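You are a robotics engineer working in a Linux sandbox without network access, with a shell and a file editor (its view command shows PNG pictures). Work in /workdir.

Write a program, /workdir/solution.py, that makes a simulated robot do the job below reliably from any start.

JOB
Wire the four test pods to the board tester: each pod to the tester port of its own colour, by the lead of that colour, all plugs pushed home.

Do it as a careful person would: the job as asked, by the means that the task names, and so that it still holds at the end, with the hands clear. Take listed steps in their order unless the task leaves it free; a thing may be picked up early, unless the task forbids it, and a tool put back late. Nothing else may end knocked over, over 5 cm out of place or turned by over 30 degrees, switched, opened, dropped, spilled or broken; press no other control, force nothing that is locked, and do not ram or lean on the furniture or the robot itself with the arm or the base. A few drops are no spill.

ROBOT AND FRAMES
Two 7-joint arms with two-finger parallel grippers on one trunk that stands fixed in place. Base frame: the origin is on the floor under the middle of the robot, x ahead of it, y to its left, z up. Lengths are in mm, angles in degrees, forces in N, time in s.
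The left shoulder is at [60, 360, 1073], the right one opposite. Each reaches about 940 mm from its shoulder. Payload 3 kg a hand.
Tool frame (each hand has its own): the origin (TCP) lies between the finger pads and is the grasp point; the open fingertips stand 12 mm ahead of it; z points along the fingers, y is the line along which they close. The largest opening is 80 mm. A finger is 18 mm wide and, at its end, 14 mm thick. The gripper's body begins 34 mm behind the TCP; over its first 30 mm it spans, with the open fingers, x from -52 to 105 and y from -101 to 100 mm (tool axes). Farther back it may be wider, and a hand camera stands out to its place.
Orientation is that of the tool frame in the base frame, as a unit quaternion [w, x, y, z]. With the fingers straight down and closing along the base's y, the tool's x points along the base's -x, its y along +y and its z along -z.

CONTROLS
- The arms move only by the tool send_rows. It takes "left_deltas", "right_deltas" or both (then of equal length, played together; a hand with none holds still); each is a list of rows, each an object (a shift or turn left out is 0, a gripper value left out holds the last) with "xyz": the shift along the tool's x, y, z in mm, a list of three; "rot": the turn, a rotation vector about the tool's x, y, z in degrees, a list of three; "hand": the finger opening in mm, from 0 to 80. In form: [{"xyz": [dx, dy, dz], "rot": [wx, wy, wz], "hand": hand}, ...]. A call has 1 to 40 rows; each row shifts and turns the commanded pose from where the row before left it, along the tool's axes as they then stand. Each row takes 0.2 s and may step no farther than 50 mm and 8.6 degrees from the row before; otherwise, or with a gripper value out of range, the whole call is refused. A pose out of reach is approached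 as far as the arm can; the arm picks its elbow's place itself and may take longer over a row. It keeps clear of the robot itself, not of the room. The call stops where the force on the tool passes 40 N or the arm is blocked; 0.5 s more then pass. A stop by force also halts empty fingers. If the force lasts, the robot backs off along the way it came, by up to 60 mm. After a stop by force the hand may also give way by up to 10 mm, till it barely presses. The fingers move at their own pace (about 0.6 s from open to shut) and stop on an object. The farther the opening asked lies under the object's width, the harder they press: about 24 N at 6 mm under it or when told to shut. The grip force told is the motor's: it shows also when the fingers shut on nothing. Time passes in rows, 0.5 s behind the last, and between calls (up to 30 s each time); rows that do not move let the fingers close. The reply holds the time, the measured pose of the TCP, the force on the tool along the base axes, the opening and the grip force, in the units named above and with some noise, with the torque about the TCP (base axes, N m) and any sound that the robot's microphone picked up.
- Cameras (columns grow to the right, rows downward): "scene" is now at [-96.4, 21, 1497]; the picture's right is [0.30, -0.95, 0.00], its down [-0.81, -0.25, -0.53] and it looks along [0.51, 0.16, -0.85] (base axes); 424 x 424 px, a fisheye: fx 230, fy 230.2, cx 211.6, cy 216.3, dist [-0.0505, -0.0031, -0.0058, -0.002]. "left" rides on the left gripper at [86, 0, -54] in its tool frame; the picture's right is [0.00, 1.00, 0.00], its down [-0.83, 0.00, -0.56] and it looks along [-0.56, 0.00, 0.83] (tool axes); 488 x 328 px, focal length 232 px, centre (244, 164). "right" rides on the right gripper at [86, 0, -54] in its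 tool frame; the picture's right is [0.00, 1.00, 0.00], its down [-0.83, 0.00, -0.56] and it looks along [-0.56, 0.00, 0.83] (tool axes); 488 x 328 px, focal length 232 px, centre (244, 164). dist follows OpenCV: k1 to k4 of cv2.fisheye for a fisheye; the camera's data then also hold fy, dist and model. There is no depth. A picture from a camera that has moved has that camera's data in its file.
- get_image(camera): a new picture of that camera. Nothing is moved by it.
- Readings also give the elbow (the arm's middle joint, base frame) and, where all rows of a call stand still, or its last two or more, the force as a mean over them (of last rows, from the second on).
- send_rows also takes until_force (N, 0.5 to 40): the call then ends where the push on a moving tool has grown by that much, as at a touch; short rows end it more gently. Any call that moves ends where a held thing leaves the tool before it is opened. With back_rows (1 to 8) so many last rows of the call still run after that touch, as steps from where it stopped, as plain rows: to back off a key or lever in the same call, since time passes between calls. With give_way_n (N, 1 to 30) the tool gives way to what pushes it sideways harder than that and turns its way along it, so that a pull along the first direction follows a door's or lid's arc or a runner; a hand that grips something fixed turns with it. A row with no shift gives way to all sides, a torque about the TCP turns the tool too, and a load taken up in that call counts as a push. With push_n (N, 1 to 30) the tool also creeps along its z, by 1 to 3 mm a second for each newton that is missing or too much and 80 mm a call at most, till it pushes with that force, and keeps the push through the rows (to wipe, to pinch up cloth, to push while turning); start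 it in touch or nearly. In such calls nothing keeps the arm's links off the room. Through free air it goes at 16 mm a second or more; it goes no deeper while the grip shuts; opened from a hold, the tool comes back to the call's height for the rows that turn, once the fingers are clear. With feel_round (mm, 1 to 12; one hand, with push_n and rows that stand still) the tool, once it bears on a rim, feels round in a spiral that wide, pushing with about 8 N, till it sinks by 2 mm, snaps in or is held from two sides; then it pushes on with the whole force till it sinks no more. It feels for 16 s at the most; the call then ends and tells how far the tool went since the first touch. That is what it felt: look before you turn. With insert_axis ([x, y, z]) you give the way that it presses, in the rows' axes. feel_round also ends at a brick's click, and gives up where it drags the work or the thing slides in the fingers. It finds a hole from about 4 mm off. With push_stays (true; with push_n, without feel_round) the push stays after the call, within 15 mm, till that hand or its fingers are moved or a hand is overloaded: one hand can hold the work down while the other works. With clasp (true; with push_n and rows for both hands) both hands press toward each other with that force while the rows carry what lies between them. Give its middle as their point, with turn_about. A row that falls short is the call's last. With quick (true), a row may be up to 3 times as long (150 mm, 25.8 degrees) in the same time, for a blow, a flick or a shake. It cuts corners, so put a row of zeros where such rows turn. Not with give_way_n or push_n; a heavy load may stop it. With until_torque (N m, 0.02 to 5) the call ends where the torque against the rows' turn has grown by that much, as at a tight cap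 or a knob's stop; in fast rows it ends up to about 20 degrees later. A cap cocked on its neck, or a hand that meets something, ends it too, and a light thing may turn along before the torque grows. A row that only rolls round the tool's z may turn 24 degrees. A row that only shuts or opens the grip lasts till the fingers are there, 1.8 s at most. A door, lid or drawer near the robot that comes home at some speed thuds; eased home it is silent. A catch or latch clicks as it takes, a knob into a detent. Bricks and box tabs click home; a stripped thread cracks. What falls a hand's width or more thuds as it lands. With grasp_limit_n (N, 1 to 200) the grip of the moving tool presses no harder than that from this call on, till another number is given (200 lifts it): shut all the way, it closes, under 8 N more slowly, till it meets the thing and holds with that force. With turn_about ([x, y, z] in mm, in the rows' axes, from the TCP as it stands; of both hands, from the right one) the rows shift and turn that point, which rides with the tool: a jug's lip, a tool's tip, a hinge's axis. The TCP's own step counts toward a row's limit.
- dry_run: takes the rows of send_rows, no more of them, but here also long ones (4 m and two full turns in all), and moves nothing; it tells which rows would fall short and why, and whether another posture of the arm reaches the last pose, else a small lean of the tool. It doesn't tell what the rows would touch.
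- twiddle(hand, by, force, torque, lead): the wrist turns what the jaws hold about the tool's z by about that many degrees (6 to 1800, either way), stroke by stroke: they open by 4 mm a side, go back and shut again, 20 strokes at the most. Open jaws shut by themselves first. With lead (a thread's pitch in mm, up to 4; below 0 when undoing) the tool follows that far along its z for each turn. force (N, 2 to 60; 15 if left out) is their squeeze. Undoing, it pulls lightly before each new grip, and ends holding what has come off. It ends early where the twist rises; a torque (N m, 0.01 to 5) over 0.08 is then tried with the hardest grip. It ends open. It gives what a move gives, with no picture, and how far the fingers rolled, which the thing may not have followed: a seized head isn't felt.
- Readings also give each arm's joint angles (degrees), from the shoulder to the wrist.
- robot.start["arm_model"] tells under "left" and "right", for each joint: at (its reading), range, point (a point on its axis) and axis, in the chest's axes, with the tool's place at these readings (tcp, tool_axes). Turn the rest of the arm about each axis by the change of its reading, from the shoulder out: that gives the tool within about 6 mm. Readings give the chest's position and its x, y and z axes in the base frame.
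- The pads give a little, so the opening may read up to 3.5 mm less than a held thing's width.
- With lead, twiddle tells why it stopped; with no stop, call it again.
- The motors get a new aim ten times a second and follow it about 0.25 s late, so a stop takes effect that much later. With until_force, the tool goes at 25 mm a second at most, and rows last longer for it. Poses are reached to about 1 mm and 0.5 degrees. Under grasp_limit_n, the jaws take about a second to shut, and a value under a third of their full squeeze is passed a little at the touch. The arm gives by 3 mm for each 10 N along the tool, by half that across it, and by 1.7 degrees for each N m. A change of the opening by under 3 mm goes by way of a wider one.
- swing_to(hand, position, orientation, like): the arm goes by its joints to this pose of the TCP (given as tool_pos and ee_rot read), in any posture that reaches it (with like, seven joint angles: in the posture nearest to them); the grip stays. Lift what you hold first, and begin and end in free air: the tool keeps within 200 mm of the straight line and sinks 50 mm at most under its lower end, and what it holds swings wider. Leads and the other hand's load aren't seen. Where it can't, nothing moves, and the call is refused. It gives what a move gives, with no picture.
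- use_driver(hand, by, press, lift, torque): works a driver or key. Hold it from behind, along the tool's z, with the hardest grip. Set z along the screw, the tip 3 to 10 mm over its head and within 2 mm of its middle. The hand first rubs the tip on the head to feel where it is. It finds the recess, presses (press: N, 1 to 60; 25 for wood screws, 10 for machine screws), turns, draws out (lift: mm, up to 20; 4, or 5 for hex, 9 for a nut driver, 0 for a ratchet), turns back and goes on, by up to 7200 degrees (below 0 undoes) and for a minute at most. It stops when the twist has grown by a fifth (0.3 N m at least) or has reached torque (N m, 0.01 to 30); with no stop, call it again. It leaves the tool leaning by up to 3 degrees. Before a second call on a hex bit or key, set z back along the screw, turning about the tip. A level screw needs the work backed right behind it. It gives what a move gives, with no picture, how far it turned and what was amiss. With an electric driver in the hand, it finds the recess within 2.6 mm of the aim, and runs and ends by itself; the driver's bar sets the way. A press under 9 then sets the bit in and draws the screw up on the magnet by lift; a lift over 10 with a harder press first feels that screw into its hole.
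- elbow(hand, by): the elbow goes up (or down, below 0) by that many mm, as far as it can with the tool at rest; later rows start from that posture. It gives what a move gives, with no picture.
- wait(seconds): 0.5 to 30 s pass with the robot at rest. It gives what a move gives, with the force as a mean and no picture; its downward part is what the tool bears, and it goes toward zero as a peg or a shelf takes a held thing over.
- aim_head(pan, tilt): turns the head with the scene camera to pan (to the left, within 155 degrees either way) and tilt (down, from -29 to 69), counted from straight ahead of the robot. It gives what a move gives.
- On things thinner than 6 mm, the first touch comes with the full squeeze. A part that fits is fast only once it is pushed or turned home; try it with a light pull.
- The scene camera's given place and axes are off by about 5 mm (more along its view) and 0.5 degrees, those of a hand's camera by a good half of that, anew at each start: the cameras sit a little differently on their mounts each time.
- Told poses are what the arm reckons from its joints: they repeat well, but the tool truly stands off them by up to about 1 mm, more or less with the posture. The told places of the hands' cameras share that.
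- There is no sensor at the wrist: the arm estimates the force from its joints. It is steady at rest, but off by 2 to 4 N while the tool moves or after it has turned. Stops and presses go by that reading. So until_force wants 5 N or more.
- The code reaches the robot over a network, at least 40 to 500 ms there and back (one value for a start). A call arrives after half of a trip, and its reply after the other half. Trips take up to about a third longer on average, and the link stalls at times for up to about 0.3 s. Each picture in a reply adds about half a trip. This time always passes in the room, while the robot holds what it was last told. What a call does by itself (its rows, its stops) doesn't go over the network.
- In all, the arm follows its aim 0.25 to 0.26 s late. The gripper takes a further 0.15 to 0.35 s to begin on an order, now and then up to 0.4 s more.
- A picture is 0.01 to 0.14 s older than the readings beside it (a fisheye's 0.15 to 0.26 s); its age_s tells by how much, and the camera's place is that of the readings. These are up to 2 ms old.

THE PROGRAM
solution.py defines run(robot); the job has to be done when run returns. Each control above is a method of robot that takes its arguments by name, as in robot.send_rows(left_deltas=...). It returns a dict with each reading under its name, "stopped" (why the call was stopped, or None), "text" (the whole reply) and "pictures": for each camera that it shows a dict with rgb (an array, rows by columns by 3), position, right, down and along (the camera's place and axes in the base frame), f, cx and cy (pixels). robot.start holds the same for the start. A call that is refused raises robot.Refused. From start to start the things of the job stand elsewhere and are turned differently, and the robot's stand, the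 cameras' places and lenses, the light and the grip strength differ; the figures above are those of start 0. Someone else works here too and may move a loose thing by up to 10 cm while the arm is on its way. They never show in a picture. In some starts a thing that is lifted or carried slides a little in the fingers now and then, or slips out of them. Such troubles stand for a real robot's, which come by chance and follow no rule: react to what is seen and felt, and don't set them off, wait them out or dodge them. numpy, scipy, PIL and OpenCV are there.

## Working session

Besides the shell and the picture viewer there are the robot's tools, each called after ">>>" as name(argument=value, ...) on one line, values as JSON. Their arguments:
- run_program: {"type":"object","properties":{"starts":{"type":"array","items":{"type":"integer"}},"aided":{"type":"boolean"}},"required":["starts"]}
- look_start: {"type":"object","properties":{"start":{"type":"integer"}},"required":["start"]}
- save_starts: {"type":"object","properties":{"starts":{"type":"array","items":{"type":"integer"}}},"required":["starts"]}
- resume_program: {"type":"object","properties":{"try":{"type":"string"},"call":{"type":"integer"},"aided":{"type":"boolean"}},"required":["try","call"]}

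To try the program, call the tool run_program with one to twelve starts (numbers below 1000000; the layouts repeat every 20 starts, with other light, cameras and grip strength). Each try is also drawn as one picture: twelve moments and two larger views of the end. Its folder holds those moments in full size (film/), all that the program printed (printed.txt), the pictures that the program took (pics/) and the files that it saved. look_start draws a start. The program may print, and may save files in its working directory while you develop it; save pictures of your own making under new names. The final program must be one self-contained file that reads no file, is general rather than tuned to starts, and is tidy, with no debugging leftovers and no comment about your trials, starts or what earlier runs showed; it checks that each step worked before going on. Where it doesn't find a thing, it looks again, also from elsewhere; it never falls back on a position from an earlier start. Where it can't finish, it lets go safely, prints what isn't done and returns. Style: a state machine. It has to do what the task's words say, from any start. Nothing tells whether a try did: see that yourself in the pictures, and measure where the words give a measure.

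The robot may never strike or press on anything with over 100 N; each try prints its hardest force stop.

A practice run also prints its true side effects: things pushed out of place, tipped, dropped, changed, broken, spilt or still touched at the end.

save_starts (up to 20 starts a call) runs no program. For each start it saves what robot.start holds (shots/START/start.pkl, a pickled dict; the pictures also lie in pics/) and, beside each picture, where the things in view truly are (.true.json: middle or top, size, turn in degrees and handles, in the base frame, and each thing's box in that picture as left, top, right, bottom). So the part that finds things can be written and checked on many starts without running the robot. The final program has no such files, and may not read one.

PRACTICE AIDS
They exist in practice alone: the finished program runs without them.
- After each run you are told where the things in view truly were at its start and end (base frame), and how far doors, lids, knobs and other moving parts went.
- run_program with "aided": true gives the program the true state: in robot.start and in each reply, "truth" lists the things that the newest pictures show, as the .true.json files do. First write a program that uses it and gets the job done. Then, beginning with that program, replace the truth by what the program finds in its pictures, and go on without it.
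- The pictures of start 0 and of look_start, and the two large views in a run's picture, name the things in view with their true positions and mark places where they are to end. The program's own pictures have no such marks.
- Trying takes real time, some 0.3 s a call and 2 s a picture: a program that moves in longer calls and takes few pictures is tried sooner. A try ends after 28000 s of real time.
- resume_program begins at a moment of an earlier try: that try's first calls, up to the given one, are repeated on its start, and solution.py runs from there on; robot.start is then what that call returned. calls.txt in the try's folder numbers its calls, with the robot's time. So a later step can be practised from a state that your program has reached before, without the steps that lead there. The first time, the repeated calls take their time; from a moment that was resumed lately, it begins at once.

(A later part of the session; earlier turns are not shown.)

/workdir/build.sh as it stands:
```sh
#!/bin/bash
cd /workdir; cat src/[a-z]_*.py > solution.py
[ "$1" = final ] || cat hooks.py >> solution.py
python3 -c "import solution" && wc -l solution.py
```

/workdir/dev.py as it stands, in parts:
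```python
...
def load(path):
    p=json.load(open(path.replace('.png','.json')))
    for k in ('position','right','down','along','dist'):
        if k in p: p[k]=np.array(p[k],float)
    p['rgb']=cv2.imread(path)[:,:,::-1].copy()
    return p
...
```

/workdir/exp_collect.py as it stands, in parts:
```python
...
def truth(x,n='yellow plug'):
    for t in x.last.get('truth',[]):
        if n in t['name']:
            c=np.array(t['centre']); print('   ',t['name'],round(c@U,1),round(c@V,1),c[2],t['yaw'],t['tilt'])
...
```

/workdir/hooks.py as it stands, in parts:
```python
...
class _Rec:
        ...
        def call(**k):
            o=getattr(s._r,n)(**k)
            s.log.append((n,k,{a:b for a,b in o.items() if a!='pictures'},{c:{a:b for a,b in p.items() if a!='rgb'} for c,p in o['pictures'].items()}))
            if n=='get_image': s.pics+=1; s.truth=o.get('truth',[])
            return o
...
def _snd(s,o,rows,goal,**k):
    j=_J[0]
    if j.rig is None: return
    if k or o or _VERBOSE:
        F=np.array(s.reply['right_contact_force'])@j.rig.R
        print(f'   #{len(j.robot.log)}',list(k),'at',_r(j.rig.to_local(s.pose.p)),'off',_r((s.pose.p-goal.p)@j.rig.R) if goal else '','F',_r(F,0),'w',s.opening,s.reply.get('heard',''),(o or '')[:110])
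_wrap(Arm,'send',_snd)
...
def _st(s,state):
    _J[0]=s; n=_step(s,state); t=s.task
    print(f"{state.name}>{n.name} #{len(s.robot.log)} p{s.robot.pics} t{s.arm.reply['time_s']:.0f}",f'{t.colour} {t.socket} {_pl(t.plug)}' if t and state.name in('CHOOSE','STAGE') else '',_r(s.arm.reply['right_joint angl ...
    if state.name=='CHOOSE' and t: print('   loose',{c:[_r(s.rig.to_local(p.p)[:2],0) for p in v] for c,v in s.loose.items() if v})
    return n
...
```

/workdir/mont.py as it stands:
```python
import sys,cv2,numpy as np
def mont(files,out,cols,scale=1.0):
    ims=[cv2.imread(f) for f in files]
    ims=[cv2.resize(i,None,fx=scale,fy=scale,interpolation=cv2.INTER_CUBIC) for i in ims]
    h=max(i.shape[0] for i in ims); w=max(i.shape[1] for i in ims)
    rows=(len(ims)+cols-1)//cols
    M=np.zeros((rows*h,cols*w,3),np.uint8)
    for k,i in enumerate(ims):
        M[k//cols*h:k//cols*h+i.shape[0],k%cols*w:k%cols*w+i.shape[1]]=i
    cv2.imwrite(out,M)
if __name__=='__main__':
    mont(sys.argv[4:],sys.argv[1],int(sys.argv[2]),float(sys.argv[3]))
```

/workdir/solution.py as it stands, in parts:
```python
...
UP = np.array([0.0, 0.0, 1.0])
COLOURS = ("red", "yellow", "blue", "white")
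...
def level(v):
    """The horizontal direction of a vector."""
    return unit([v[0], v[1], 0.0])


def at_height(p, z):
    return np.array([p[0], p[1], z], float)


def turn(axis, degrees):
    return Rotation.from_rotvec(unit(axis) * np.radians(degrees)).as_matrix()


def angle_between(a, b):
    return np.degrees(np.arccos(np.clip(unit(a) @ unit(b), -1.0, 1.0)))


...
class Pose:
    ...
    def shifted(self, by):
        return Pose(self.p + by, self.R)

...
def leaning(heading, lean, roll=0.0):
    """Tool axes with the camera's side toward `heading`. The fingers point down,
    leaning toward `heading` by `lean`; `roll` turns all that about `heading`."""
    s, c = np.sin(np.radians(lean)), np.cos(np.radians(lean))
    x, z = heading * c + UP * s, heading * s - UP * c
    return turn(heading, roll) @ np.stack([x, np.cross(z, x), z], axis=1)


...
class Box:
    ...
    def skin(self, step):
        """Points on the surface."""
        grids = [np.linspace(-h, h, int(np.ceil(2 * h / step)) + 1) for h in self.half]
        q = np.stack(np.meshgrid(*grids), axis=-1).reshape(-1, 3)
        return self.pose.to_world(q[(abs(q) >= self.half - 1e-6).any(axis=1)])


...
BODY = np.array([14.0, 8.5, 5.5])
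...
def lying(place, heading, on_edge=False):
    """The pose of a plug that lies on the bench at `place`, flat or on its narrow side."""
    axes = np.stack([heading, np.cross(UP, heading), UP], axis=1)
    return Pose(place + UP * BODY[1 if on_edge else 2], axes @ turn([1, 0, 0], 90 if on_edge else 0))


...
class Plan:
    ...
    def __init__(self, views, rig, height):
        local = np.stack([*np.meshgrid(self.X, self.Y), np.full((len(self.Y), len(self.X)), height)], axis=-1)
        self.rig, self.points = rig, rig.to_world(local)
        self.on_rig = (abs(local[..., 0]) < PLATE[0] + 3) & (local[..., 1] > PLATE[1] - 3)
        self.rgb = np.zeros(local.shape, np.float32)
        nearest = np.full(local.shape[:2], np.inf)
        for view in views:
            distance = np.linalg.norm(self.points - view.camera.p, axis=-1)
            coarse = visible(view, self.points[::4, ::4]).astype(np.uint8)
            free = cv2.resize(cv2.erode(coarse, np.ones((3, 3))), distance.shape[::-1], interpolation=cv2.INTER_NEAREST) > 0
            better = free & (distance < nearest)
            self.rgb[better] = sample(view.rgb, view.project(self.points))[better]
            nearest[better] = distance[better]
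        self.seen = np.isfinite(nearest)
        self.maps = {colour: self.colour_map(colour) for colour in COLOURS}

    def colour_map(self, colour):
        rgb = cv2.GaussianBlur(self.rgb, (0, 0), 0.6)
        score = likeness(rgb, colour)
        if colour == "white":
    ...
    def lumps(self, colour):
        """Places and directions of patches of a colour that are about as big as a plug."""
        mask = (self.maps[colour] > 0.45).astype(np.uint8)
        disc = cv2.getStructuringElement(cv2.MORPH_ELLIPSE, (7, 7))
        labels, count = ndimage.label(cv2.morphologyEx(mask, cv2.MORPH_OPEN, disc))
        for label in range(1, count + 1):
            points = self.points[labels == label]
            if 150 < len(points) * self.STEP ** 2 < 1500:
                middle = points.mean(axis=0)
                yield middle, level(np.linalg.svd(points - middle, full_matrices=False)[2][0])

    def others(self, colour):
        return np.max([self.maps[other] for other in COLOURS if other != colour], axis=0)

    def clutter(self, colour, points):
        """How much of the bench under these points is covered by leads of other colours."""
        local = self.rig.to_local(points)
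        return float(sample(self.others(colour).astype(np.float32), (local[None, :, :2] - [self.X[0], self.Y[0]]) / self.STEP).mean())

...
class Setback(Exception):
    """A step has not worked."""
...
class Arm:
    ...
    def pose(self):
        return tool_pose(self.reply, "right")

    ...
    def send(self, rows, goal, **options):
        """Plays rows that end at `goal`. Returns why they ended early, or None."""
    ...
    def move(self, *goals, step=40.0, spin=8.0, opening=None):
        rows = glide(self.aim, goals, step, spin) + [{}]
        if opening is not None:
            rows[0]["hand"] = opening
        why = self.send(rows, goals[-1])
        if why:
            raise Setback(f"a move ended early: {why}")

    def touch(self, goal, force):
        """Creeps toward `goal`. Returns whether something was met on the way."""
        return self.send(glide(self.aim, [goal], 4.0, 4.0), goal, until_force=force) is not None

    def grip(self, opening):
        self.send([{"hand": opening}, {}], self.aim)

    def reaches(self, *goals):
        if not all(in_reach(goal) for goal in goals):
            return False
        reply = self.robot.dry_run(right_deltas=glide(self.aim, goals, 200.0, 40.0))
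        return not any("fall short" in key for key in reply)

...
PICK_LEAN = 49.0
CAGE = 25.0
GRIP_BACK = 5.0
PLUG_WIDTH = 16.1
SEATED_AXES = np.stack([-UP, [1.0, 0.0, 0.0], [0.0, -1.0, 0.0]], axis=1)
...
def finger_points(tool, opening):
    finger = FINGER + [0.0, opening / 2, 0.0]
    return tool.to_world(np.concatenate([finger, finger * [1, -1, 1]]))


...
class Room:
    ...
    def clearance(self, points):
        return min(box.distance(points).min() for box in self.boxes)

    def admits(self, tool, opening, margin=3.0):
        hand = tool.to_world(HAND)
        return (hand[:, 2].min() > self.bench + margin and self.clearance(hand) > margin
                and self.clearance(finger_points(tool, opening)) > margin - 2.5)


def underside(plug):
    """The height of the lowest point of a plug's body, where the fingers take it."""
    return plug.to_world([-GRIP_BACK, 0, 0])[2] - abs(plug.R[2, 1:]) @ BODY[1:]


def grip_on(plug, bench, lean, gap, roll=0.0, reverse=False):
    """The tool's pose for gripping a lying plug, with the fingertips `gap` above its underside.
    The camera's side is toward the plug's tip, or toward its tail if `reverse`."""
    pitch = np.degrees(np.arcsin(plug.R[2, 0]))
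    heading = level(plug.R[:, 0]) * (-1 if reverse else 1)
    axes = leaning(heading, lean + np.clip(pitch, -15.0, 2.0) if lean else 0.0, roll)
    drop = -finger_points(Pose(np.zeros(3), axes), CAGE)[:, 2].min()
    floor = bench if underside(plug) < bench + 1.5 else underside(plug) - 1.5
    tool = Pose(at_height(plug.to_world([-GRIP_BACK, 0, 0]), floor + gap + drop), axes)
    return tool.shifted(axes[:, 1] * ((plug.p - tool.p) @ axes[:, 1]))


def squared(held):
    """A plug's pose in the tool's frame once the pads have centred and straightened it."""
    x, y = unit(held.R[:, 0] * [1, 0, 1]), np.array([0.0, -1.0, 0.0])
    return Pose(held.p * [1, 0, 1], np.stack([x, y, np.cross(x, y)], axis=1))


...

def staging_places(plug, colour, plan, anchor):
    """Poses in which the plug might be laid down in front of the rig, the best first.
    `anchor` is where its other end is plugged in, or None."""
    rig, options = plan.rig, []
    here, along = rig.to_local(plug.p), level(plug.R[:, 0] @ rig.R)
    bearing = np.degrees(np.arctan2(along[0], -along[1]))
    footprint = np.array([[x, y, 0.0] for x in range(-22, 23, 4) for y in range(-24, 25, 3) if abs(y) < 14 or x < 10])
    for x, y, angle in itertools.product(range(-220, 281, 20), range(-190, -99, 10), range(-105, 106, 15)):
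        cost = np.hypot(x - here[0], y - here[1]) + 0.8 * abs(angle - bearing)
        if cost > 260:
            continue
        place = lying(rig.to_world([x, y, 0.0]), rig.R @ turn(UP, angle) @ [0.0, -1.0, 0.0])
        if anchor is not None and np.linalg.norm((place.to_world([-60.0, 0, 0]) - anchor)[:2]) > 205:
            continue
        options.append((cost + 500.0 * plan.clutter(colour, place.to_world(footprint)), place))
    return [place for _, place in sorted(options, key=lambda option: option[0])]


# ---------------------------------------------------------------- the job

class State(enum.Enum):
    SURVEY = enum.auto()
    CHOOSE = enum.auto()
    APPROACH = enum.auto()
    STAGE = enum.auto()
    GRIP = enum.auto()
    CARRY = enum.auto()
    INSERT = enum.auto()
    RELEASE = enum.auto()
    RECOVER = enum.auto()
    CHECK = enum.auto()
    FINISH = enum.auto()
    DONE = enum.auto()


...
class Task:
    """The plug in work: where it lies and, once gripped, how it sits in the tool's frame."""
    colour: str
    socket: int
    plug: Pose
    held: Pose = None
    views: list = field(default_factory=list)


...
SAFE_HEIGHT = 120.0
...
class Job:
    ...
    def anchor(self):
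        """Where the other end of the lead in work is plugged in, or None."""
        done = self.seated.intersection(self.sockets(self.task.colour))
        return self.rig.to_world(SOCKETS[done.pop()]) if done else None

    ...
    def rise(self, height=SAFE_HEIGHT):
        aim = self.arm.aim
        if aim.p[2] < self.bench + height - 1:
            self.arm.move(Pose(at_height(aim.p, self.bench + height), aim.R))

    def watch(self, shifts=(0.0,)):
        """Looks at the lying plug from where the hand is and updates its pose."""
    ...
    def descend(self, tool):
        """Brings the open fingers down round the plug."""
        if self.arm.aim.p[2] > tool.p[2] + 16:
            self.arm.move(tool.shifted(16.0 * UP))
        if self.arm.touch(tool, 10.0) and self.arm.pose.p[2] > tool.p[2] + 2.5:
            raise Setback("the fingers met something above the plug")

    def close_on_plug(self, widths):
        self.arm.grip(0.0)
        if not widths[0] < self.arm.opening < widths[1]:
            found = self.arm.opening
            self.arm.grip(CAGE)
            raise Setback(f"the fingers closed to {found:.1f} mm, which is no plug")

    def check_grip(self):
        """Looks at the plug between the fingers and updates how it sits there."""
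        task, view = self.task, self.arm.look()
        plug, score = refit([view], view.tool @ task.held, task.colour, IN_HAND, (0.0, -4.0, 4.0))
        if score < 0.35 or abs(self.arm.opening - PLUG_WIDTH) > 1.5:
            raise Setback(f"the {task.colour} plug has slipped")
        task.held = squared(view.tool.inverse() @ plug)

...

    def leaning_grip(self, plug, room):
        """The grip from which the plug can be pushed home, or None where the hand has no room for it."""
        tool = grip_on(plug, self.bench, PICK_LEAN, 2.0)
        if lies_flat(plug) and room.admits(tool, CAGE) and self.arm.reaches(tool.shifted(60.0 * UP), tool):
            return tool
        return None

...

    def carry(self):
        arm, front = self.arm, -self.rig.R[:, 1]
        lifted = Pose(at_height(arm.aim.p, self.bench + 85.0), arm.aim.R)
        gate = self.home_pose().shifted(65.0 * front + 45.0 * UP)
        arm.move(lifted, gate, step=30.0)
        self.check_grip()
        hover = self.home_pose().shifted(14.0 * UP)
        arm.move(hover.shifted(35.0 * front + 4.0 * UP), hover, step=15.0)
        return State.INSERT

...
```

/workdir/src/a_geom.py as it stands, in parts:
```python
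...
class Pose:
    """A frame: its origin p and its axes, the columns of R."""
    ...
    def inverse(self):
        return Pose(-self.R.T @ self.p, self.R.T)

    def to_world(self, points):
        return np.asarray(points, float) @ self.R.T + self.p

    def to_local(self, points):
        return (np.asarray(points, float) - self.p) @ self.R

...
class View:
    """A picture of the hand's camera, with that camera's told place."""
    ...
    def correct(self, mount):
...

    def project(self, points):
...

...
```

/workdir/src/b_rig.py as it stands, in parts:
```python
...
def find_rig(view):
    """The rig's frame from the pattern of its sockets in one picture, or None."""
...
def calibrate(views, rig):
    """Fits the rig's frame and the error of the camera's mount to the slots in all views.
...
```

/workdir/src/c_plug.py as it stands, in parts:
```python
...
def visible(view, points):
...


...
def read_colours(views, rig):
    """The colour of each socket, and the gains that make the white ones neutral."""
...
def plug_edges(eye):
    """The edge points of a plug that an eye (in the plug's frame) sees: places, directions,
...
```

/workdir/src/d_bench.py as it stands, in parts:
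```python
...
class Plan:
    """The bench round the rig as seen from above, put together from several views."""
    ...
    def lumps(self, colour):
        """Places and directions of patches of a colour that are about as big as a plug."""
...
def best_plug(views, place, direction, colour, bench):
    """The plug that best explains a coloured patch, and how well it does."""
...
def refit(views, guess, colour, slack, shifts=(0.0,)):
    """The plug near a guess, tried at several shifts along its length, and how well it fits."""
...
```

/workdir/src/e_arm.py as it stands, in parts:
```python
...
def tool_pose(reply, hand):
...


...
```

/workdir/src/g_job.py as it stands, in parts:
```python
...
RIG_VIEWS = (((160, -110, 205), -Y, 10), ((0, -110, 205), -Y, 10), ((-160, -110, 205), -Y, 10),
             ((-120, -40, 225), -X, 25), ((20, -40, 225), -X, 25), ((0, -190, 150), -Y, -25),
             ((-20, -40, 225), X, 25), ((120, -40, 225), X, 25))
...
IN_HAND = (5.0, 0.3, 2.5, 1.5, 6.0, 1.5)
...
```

View /workdir/runs/012_start17/film.png

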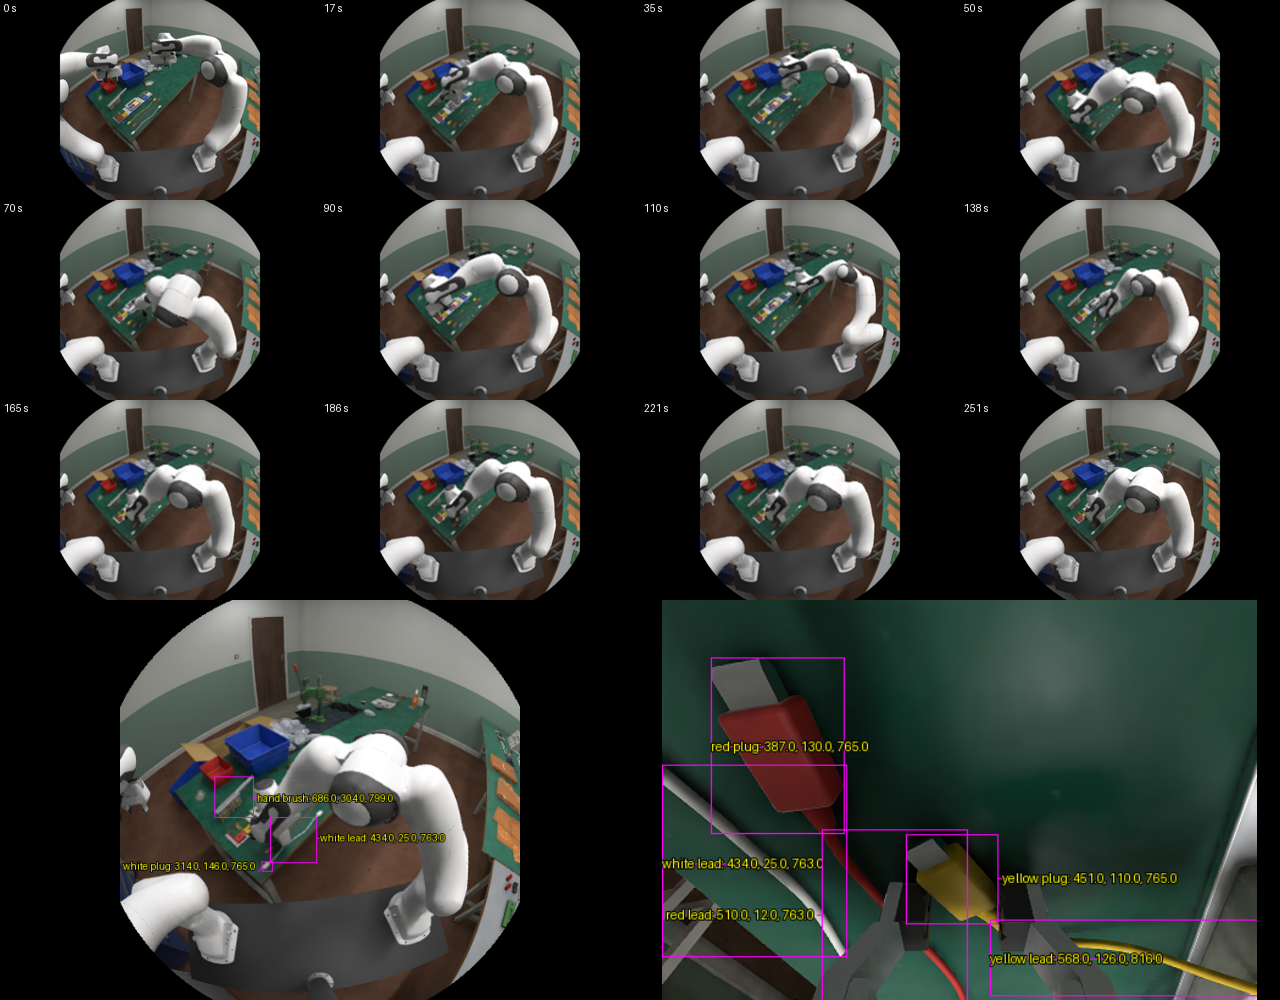

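```bash
cd /workdir && ls runs/012_start17/pics | head -8; cat > pp.py <<'E'
import sys,glob
from mont import mont
# pp.py RUN cols scale n n n ...  (program picture numbers)
d=glob.glob('/workdir/runs/%s*/'%sys.argv[1])[0]+'pics/'
fs=sorted(f for f in glob.glob(d+'*.png') if '/000_' not in f)
mont([fs[int(n)-1] for n in sys.argv[4:]],'/workdir/v/a.png',int(sys.argv[2]),float(sys.argv[3]))
E
python3 pp.py 012 3 1.2 13 14 15 16 17 18 19 20 26 27 28 30
```

```text
000_left.json
000_left.png
000_right.json
000_right.png
000_scene.json
000_scene.png
004_right.json
004_right.png
```

View /workdir/v/a.png

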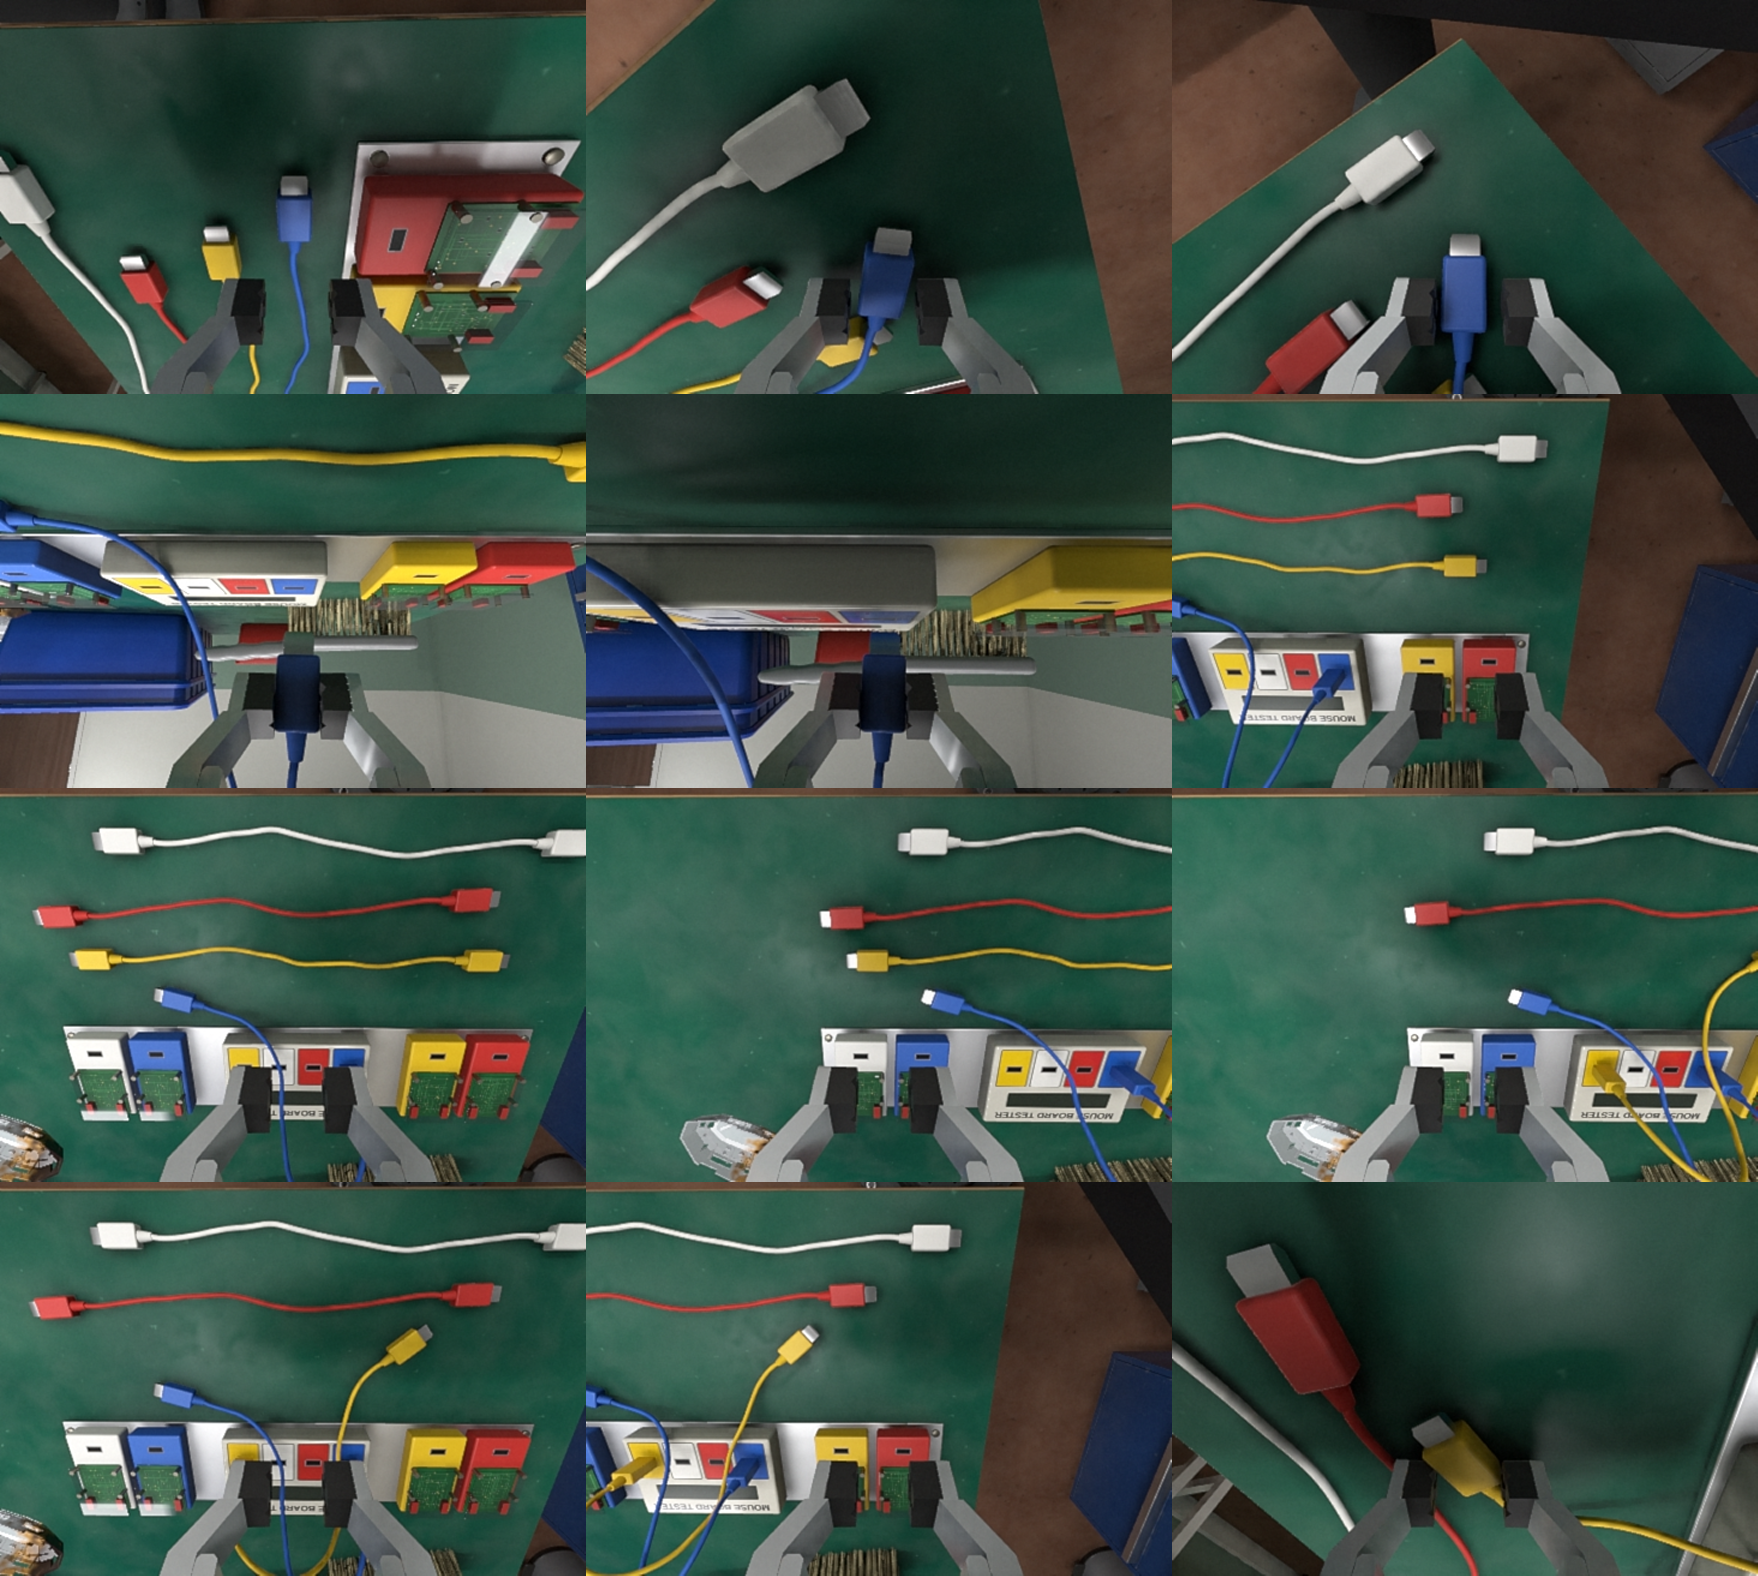

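```bash
cd /workdir && cat > rl.py <<'E'
import time,sys,glob,pickle,json,os
import numpy as np,cv2
exec(''.join(open(f).read() for f in sorted(glob.glob('/workdir/src/[a-z]_*.py'))))
def r(v,n=1): return np.round(np.asarray(v,float),n).tolist()
class Run:
    def __init__(s,name):
        s.d=glob.glob('/workdir/runs/%s*/'%name)[0] if '_' not in name else '/workdir/runs/%s/'%name
        s.start,s.log=pickle.load(open(s.d+'log.pkl','rb'))
        fs=sorted(f for f in glob.glob(s.d+'pics/*.png') if '/000_' not in f)
        cam=tool_pose(s.start,'right').inverse()@View(s.start['pictures']['right']).told
        s.v=[None];s.truth=[None];s.call=[None];w=80
        for i,(n,k,o,p) in enumerate(s.log):
            w=o.get('right_width',w)
            if n=='get_image':
                pic=dict(list(p.values())[0]); pic['rgb']=cv2.imread(fs[len(s.v)-1])[:,:,::-1]
                v=View(pic); v.tool=v.told@cam.inverse(); v.opening=w; s.v.append(v); s.truth.append(o.get('truth',[])); s.call.append(i+1)
        c=s.d+'cal.pkl'
        if os.path.exists(c): a=pickle.load(open(c,'rb'))
        else:
            for k in range(1,5):
                rig=find_rig(s.v[k])
                if rig is not None: break
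            vs=s.v[k+1:k+1+len(RIG_VIEWS)]; rig,mount,counts,spread=calibrate(vs,rig); names,g=read_colours(vs,rig)
            a=(rig.p,rig.R,mount.p,mount.R,names,g); pickle.dump(a,open(c,'wb'))
        s.rig,s.mount,s.names,s.g=Pose(*a[:2]),Pose(*a[2:4]),a[4],a[5]
        for v in s.v[1:]: v.correct(s.mount); v.rgb*=s.g
    def pl(s,P):
        R=s.rig.R.T@P.R; x=R[:,0]
        return f"{r(s.rig.to_local(P.p))} {r(np.degrees([np.arctan2(x[0],-x[1]),np.arcsin(x[2]),np.arctan2(R[2,1],R[2,2])]),0)}"
    def true(s,k,colour,near):
        c=[t for t in s.truth[k] if t['name']==colour+' plug']
        return min(c,key=lambda t:np.linalg.norm(np.array(t['centre'])-near)) if c else None
def overlay(view,plugs,centre=None,half=50,scale=5,gain=1.0):
    c=view.project(plugs[0].p if centre is None else centre).round().astype(int)
    M=np.array([[scale,0,-scale*(c[0]-half)+(scale-1)/2],[0,scale,-scale*(c[1]-half)+(scale-1)/2]],float)
    im=cv2.warpAffine((view.rgb*gain).clip(0,255).astype(np.uint8),M,(2*half*scale,)*2,flags=cv2.INTER_CUBIC)
    for P in plugs:
        pts,al,out,kinds=plug_edges(P.to_local(view.camera.p)); W=P.to_world(pts); vis=visible(view,W)
        for q,k,ok in zip(view.project(W),kinds,vis):
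            cv2.circle(im,tuple((M@[q[0],q[1],1]).round().astype(int).tolist()),2,[(255,0,255),(0,255,255),(255,128,0)][k] if ok else (90,90,90),-1)
    return im
def show(ims,cols,path='/workdir/v/a.png'):
    h=max(i.shape[0] for i in ims); w=max(i.shape[1] for i in ims); M=np.zeros(((len(ims)+cols-1)//cols*h,cols*w,3),np.uint8)
    for k,i in enumerate(ims): M[k//cols*h:k//cols*h+i.shape[0],k%cols*w:k%cols*w+i.shape[1]]=i
    cv2.imwrite(path,M[:,:,::-1])
def planimg(plan):
    m=plan.maps
    return np.hstack([plan.rgb.clip(0,255),255*np.stack([m['red']+m['yellow']+m['white'],m['yellow']+m['white'],m['blue']+m['white']],-1).clip(0,1)])[::-1].astype(np.uint8)
E
cat > t1.py <<'E'
from rl import *
R=Run('012'); print(R.rig.p,R.mount.p,R.g)
vs=R.v[18:21]; plan=Plan(vs,R.rig,5.0); ims=[]
for place,d in plan.lumps('blue'):
    near=sorted((v for v in vs if visible(v,place)),key=lambda v:np.linalg.norm(v.camera.p-place))
    P,sc=best_plug(near,place,d,'blue',R.rig.p[2]); print(r(R.rig.to_local(place)),sc,P and R.pl(P))
    if P: ims+=[overlay(v,[P],half=25,scale=8) for v in near]
print(R.truth[19])
show([planimg(plan)],1,'v/b.png'); show(ims,4)
E
python3 t1.py
```

```text
[587.18209425 129.4282281  759.99053471] [-0.8647592  -1.91018023 -5.32822355] [0.98844236 0.99557483 1.0164022 ]
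[-376.3, -5.8, 5.0] 0.2077382271404158 [-376.5, -6.7, 12.3] [0.0, 0.0, 90.0]
[94.1, -42.9, 5.0] 0.24024742688806716 [96.5, -44.9, 5.2] [74.0, -1.0, -0.0]
[-284.2, 98.1, 5.0] 0.2359333083742084 [-284.4, 98.9, 7.0] [-150.0, -11.0, 87.0]
[{'name': 'white lead', 'centre': [434.0, 25.0, 763.0], 'corners': [[539.0, -81.0, 765.0], [539.0, -81.0, 765.0], [329.0, 131.0, 765.0], [329.0, 131.0, 765.0]], 'top_z': 765.0}, {'name': 'white plug', 'centre': [314.0, 146.0, 765.0], 'size': [17.0, 11.0, 47.0], 'yaw': -135.0, 'tilt': 90, 'foot_top_z': [760.0, 771.0]}, {'name': 'white plug', 'centre': [554.0, -96.0, 765.0], 'size': [17.0, 11.0, 47.0], 'yaw': -135.0, 'tilt': 90, 'foot_top_z': [760.0, 771.0]}, {'name': 'red lead', 'centre': [515.0, 14.0, 763.0], 'corners': [[405.0, 115.0, 765.0], [624.0, -87.0, 765.0], [624.0, -87.0, 765.0], [405.0, 115.0, 765.0]], 'top_z': 765.0}, {'name': 'red plug', 'centre': [389.0, 130.0, 765.0], 'size': [17.0, 11.0, 47.0], 'yaw': -133.0, 'tilt': 90, 'foot_top_z': [760.0, 771.0]}, {'name': 'red plug', 'centre': [640.0, -101.0, 765.0], 'size': [17.0, 11.0, 47.0], 'yaw': -133.0, 'tilt': 90, 'foot_top_z': [760.0, 771.0]}, {'name': 'yellow lead', 'centre': [531.0, 60.0, 763.0], 'corners': [[426.0, 165.0, 765.0], [636.0, -45.0, 765.0], [636.0, -45.0, 765.0], [426.0, 165.0, 765.0]], 'top_z': 765.0}, {'name': 'yellow plug', 'centre': [410.0, 181.0, 765.0], 'size': [17.0, 11.0, 47.0], 'yaw': -135.0, 'tilt': 90, 'foot_top_z': [760.0, 771.0]}, {'name': 'yellow plug', 'centre': [652.0, -60.0, 765.0], 'size': [17.0, 11.0, 47.0], 'yaw': -135.0, 'tilt': 90, 'foot_top_z': [760.0, 771.0]}, {'name': 'blue lead', 'centre': [598.0, 131.0, 829.0], 'corners': [[620.0, 35.0, 765.0], [620.0, 35.0, 765.0], [610.0, 173.0, 884.0], [560.0, 168.0, 824.0]], 'top_z': 886.0}, {'name':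 'blue plug', 'centre': [560.0, 168.0, 802.0], 'size': [17.0, 11.0, 47.0], 'yaw': -44.0, 'tilt': 0, 'foot_top_z': [779.0, 826.0]}, {'name': 'blue plug', 'centre': [631.0, 16.0, 765.0], 'size': [17.0, 11.0, 47.0], 'yaw': -151.0, 'tilt': 90, 'foot_top_z': [760.0, 771.0]}, {'name': 'hand brush', 'centre': [686.0, 304.0, 799.0], 'size': [284.0, 36.0, 78.0], 'yaw': 143.0, 'tilt': 0, 'foot_top_z': [760.0, 838.0], 'handles': [[753.0, 253.0, 823.0]]}, {'name': 'scorched mouse shell', 'centre': [905.0, -14.0, 774.0], 'size': [128.0, 80.0, 28.0], 'yaw': 107.0, 'tilt': 0, 'foot_top_z': [760.0, 788.0]}]
```

View /workdir/v/b.png

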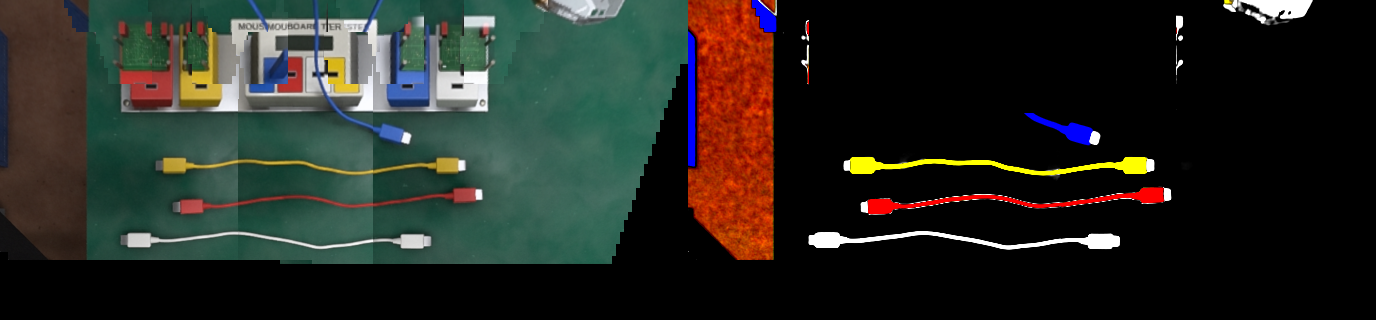

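```bash
cd /workdir
python3 - <<'E'
import re
def sub(f,a,b,cnt=1):
    s=open(f).read(); assert a in s,(f,a); open(f,'w').write(s.replace(a,b,cnt))
def between(f,a,b,new):
    s=open(f).read(); i=s.index(a); j=s.index(b,i) if b else len(s); open(f,'w').write(s[:i]+new+s[j:])
open('ed.py','w').write('''def sub(f,a,b,cnt=1):
    s=open(f).read(); assert a in s,(f,a); open(f,'w').write(s.replace(a,b,cnt))
def between(f,a,b,new):
    s=open(f).read(); i=s.index(a); j=s.index(b,i+1) if b else len(s); open(f,'w').write(s[:i]+new+s[j:])
A,B,C,D,E,F,G=('src/'+n+'.py' for n in ('a_geom','b_rig','c_plug','d_bench','e_arm','f_grips','g_job'))
''')
from ed import *
between(D,'        labels, count = ndimage.label(cv2.morph','    def others','''        labels, count = ndimage.label(cv2.morphologyEx(mask, cv2.MORPH_OPEN, disc))
        depth = cv2.distanceTransform(mask, cv2.DIST_L2, 5)
        for label in range(1, count + 1):
            points, inside = self.points[labels == label], depth[labels == label]
            if 150 < len(points) * self.STEP ** 2 < 1800 and inside.max() * self.STEP < 15:
                middle = np.average(points, axis=0, weights=np.maximum(inside - 0.6 * inside.max(), 0))
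                near = points[np.linalg.norm(points - middle, axis=1) < 25]
                yield middle, level(np.linalg.svd(near - near.mean(axis=0), full_matrices=False)[2][0])

''')
between(F,'def underside','def squared','''def underside(plug):
    """The height of the lowest point across the middle of a plug's body."""
    return plug.p[2] - abs(plug.R[2, 1:]) @ BODY[1:]


def grip_on(plug, bench, lean, roll=0.0, reverse=False):
    """The tool's pose for gripping a lying plug, with the fingertips just above its underside.
    The camera's side is toward the plug's tip, or toward its tail if `reverse`."""
    ahead, gap = (np.interp(lean, (0.0, PICK_LEAN), ends) for ends in ((1.5, -5.0), (2.5, 1.0)))
    axes = leaning(level(plug.R[:, 0]) * (-1 if reverse else 1), lean, roll)
    drop = -finger_points(Pose(np.zeros(3), axes), PLUG_WIDTH)[:, 2].min()
    floor = max(bench, underside(plug) - 1.5)
    tool = Pose(at_height(plug.to_world([ahead, 0, 0]), floor + gap + drop), axes)
    return tool.shifted(axes[:, 1] * ((plug.p - tool.p) @ axes[:, 1]))


''')
sub(F,'GRIP_BACK = 5.0\n','')
between(F,'def staging_places',None,'''def staging_places(plug, colour, plan, anchor):
    """Poses in which the plug might be laid down in front of the rig, the best first.
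    `anchor` is where its other end is plugged in, or None."""
    rig, options = plan.rig, []
    footprint = np.array([[x, y, 0.0] for x in range(-24, 25, 4) for y in range(-22, 23, 4) if abs(y) < 12 or abs(x + 4) < 12])
    here, heading = rig.to_local(plug.p) * [1, 1, 0], level(plug.R[:, 0])
    for dx, dy, swing in itertools.product(range(-200, 201, 20), range(-160, 81, 10), range(-120, 121, 15)):
        spot, cost = here + [dx, dy, 0.0], np.hypot(dx, dy) + (0.8 + abs(swing) / 100) * abs(swing)
        if cost > 320 or not (-225 < spot[0] < 300 and -195 < spot[1] < -90):
            continue
        place = lying(rig.to_world(spot), turn(UP, swing) @ heading)
        if anchor is not None:
            away = (place.p - anchor) * [1, 1, 0]
            if not 150 < np.linalg.norm(away) < 240 or angle_between(away, place.R[:, 0]) > 35:
                continue
        if place.R[:, 0] @ rig.R[:, 1] < 0.35:
            options.append((cost + 500.0 * plan.clutter(colour, place.to_world(footprint)), place))
    return [place for _, place in sorted(options, key=lambda option: option[0])]
''')
sub(D,'''    def others(self, colour):
        return np.max([self.maps[other] for other in COLOURS if other != colour], axis=0)

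''','')
sub(D,'''for colour in COLOURS}

    def colour_map''','''for colour in COLOURS}
        self.others = {colour: np.max([self.maps[other] for other in COLOURS if other != colour], axis=0).astype(np.float32)
                       for colour in COLOURS}

    def colour_map''')
sub(D,'self.others(colour).astype(np.float32)','self.others[colour]'); sub(D,'self.others(colour)','self.others[colour]')
sub(E,'''    def grip(self, opening):
        self.send([{"hand": opening}, {}], self.aim)''','''    def grip(self, opening, force=200.0):
        self.send([{"hand": opening}, {}], self.aim, grasp_limit_n=force)''')
sub(G,'''    STAGE = enum.auto()
    GRIP = enum.auto()
''','''    GRIP = enum.auto()
    STAGE = enum.auto()
    PIVOT = enum.auto()
''')
between(G,'    def leaning_grip','    def carry','''    def find_grip(self):
        """A grip from above on the lying plug for which the hand has room and reach."""
        plug, room = self.task.plug, self.room()
        for reverse, roll, lean in itertools.product((False, True), (0, 10, -10, 18, -18), (0, 15, 30, -15)):
            tool = grip_on(plug, self.bench, lean, roll, reverse)
            if room.admits(tool, CAGE) and self.arm.reaches(tool.shifted(45.0 * UP), tool):
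                return {"lean": lean, "roll": roll, "reverse": reverse}
        raise Setback(f"the hand has no room at the {self.task.colour} plug")

    def approach(self):
        task = self.task
        task.grip = self.find_grip()
        tool = grip_on(task.plug, self.bench, **task.grip)
        self.arm.move(tool.shifted(SAFE_HEIGHT * UP), tool.shifted(30.0 * UP), opening=CAGE)
        self.watch((0.0, -4.0, 4.0))
        return State.GRIP

    def grip(self):
        task = self.task
        tool = grip_on(task.plug, self.bench, **task.grip)
        self.descend(tool)
        self.close_on_plug((PLUG_WIDTH - 1.5, PLUG_WIDTH + 1.5))
        task.held = tool.inverse() @ task.plug
        return State.STAGE

    def stage(self):
        task, arm, room = self.task, self.arm, self.room()
        for place in staging_places(task.plug, task.colour, self.plan, self.anchor()):
            goal = grip_on(place, self.bench, **{**task.grip, "roll": 0.0})
            leant = grip_on(place, self.bench, PICK_LEAN)
            if (room.clearance(Box(place, BODY).skin(6.0)) > 8.0 and room.admits(leant, CAGE, 5.0)
                    and room.admits(goal, CAGE) and arm.reaches(goal.shifted(22.0 * UP), goal, leant)):
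                break
        else:
            raise Setback(f"there is no free place for the {task.colour} plug")
        if max(arm.aim.gap(goal)) > 3.0:
            arm.move(arm.aim.shifted(22.0 * UP), goal.shifted(22.0 * UP), goal.shifted(8.0 * UP), step=25.0)
            arm.touch(goal, 8.0)
        task.plug = place
        if task.grip["reverse"]:
            arm.grip(CAGE)
            task.held = None
            self.rise()
            return State.CHOOSE
        return State.PIVOT

    def pivot(self):
        task, arm = self.task, self.arm
        arm.grip(0.0, force=2.0)
        leans = np.linspace(task.grip["lean"], PICK_LEAN, 9)[1:]
        arm.move(*(grip_on(task.plug, self.bench, lean) for lean in leans))
        arm.grip(0.0)
        task.held = squared(arm.pose.inverse() @ task.plug)
        self.check_grip()
        return State.CARRY

''')
sub(G,'    held: Pose = None\n','    grip: dict = None\n    held: Pose = None\n')
sub('hooks.py',"state.name in('GRIP','INSERT')","state.name in('PIVOT','INSERT')")
sub('hooks.py',"if k or o or _VERBOSE:","if (k and 'grasp_limit_n' not in k) or o or _VERBOSE:")
sub('hooks.py',"(o or '')[:110])","(o or '').replace('(right hand): the force on the tool changed by as much as was asked; the commanded pose now l','TOUCH'+' '*99)[:90].strip())")
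sub('hooks.py',"    if state.name=='CHOOSE' and t","    if state.name=='APPROACH' and t and t.grip and any(t.grip.values()): print('   grip',t.grip)\n    if state.name=='CHOOSE' and t")
E
./build.sh
```

```text
1137 solution.py
```

>>> run_program(starts=[17], aided=true)

```text
start 17: the program ran to its end; ended at 85 s after 45 calls; force stops 0; side effects: test lead blue a is still touched; picture: runs/013_start17/film.png
truly, at the start (base frame, mm): white lead middle [434.0, 25.0, 763.0]; white plug middle [314.0, 146.0, 765.0], turned -135.0 degrees; white plug middle [554.0, -96.0, 765.0], turned -135.0 degrees; red lead middle [515.0, 14.0, 763.0]; red plug middle [640.0, -101.0, 765.0], turned -133.0 degrees; yellow lead middle [531.0, 60.0, 763.0]; yellow plug middle [652.0, -60.0, 765.0], turned -135.0 degrees; blue lead middle [538.0, 109.0, 763.0]; blue plug middle [658.0, -13.0, 765.0], turned -135.0 degrees; hand brush middle [686.0, 304.0, 799.0], turned 143.0 degrees; scorched mouse shell middle [905.0, -14.0, 774.0], turned 107.0 degrees
truly, at the end (base frame, mm): white lead middle [434.0, 25.0, 763.0]; white plug middle [314.0, 146.0, 765.0], turned -135.0 degrees; white plug middle [554.0, -96.0, 765.0], turned -135.0 degrees; red lead middle [515.0, 14.0, 763.0]; red plug middle [640.0, -101.0, 765.0], turned -133.0 degrees; yellow lead middle [531.0, 60.0, 763.0]; yellow plug middle [652.0, -60.0, 765.0], turned -135.0 degrees; blue lead middle [607.0, 123.0, 826.0]; blue plug middle [547.0, 172.0, 811.0], turned -45.0 degrees; blue plug middle [646.0, -7.0, 766.0], turned -155.0 degrees; hand brush middle [686.0, 304.0, 799.0], turned 143.0 degrees; scorched mouse shell middle [905.0, -14.0, 774.0], turned 107.0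 degrees
SURVEY>CHOOSE #19 p9 t31  
CHOOSE>APPROACH #25 p12 t41 blue 2 [-191.8, -47.4, 5.5] [-91.0, -0.0, -2.0] 
   loose {'red': [[-141.0, -139.0], [200.0, -125.0]], 'yellow': [[-162.0, -88.0], [179.0, -88.0]], 'blue': [[149.0, -49.0]], 'white': [[-206.0, -181.0], [135.0, -182.0]]}
   watch p13 [0.55, 0.55] [-188.8, -47.4, 2.2] [-91.0, 2.0, -3.0] err[-1.7, -0.3, -2.4] tilt 90
APPROACH>GRIP #28 p13 t49  
   #30 ['until_force'] at [-190.7, -46.6, 14.3] off [-0.3, 0.8, -0.5] F [-0.0, 0.0, -1.0] w 24.6  
GRIP>STAGE #31 p13 t53  
   #34 ['until_force'] at [-190.1, -137.3, 14.7] off [0.2, 0.5, -0.1] F [1.0, 0.0, -0.0] w 16.4  
STAGE>PIVOT #34 p13 t56 blue 2 [-188.8, -137.4, 5.5] [-76.0, 0.0, 0.0] 
   held p14 [0.36] tcp in plug [-5.5, 0.0, 10.5] lean 52.2 w 16.4 err[-0.9, -0.3, -4.8] tilt 102
PIVOT>CARRY #38 p14 t62  [11.0, 56.0, 42.0, 106.0, 18.0, 45.0, 59.0]
   held p15 [0.6] tcp in plug [-5.4, 0.0, 11.2] lean 51.5 w 16.4 err[-0.7, -0.0, -5.2] tilt 16
CARRY>INSERT #41 p15 t71  
   held p16 [0.55] tcp in plug [-5.3, 0.0, 11.0] lean 50.1 w 16.4 err[-1.0, -0.8, -5.0] tilt 15
   #44 ['until_force'] at [-48.4, -1.5, 56.3] off [-0.4, 0.5, 5.9] F [0.0, -0.0, -0.0] w 16.4  stopped in row 3 TOUCH
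   #45 ['push_n', 'insert_axis', 'feel_round'] at [-58.9, -4.5, 56.1] off  F [1.0, 0.0, 8.0] w 16.4  
insert: the blue plug has not snapped in
INSERT>RECOVER #45 p16 t85  [30.0, 48.0, 13.0, 94.0, -109.0, 3.0, 98.0]
RECOVER>FINISH #45 p16 t85  
not done: socket 1 from the left has no plug
not done: socket 2 from the left has no plug
not done: socket 3 from the left has no plug
not done: socket 4 from the left has no plug
not done: socket 5 from the left has no plug
not done: socket 6 from the left has no plug
not done: socket 7 from the left has no plug
not done: socket 8 from the left has no plug
FINISH>DONE #45 p16 t85
```

```bash
cd /workdir && cat > t1.py <<'E'
from rl import *
ims=[]
def held(back,up,lean): 
    T=Pose(np.array([back,0,up]),leaning(X,lean)); return T.inverse()
for run,k,c,lean in (('013',14,'blue',37),('013',15,'blue',34),('013',16,'blue',34),('012',16,'blue',48),('012',24,'yellow',48),('012',25,'yellow',48)):
    R=Run(run); v=R.v[k]; g=v.tool@held(-5,11,49)
    P,sc=refit([v],g,c,IN_HAND,(0,-4,4)); t=R.true(k,c,P.p)
    H=held(0,0,lean); T=v.tool@H; T=Pose(np.array(t['centre'])+T.R[:,0]*.5,T.R)
    h=v.tool.inverse()@T; T=v.tool@squared(h)
    print(run,k,r(T.inverse().to_world(v.tool.p)),t['tilt'],r(v.tool.R[:,2],2))
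    ims+=[overlay(v,[P],half=60,scale=4,gain=2 if c=='blue' else 1.3),overlay(v,[T],P.p,half=60,scale=4,gain=2 if c=='blue' else 1.3)]
show(ims,4)
E
python3 t1.py
```

```text
013 14 [-4.5, 0.0, 6.6] 102 [-0.65, 0.38, -0.66]
013 15 [-4.3, 0.0, 6.7] 16 [0.43, 0.44, -0.79]
013 16 [-4.6, 0.0, 6.8] 15 [0.44, 0.44, -0.78]
012 16 [-5.0, 0.0, 8.6] 1 [0.47, 0.47, -0.75]
012 24 [-4.7, 0.0, 11.6] 1 [0.47, 0.47, -0.75]
012 25 [-5.1, 0.0, 11.1] 2 [0.48, 0.48, -0.74]
```

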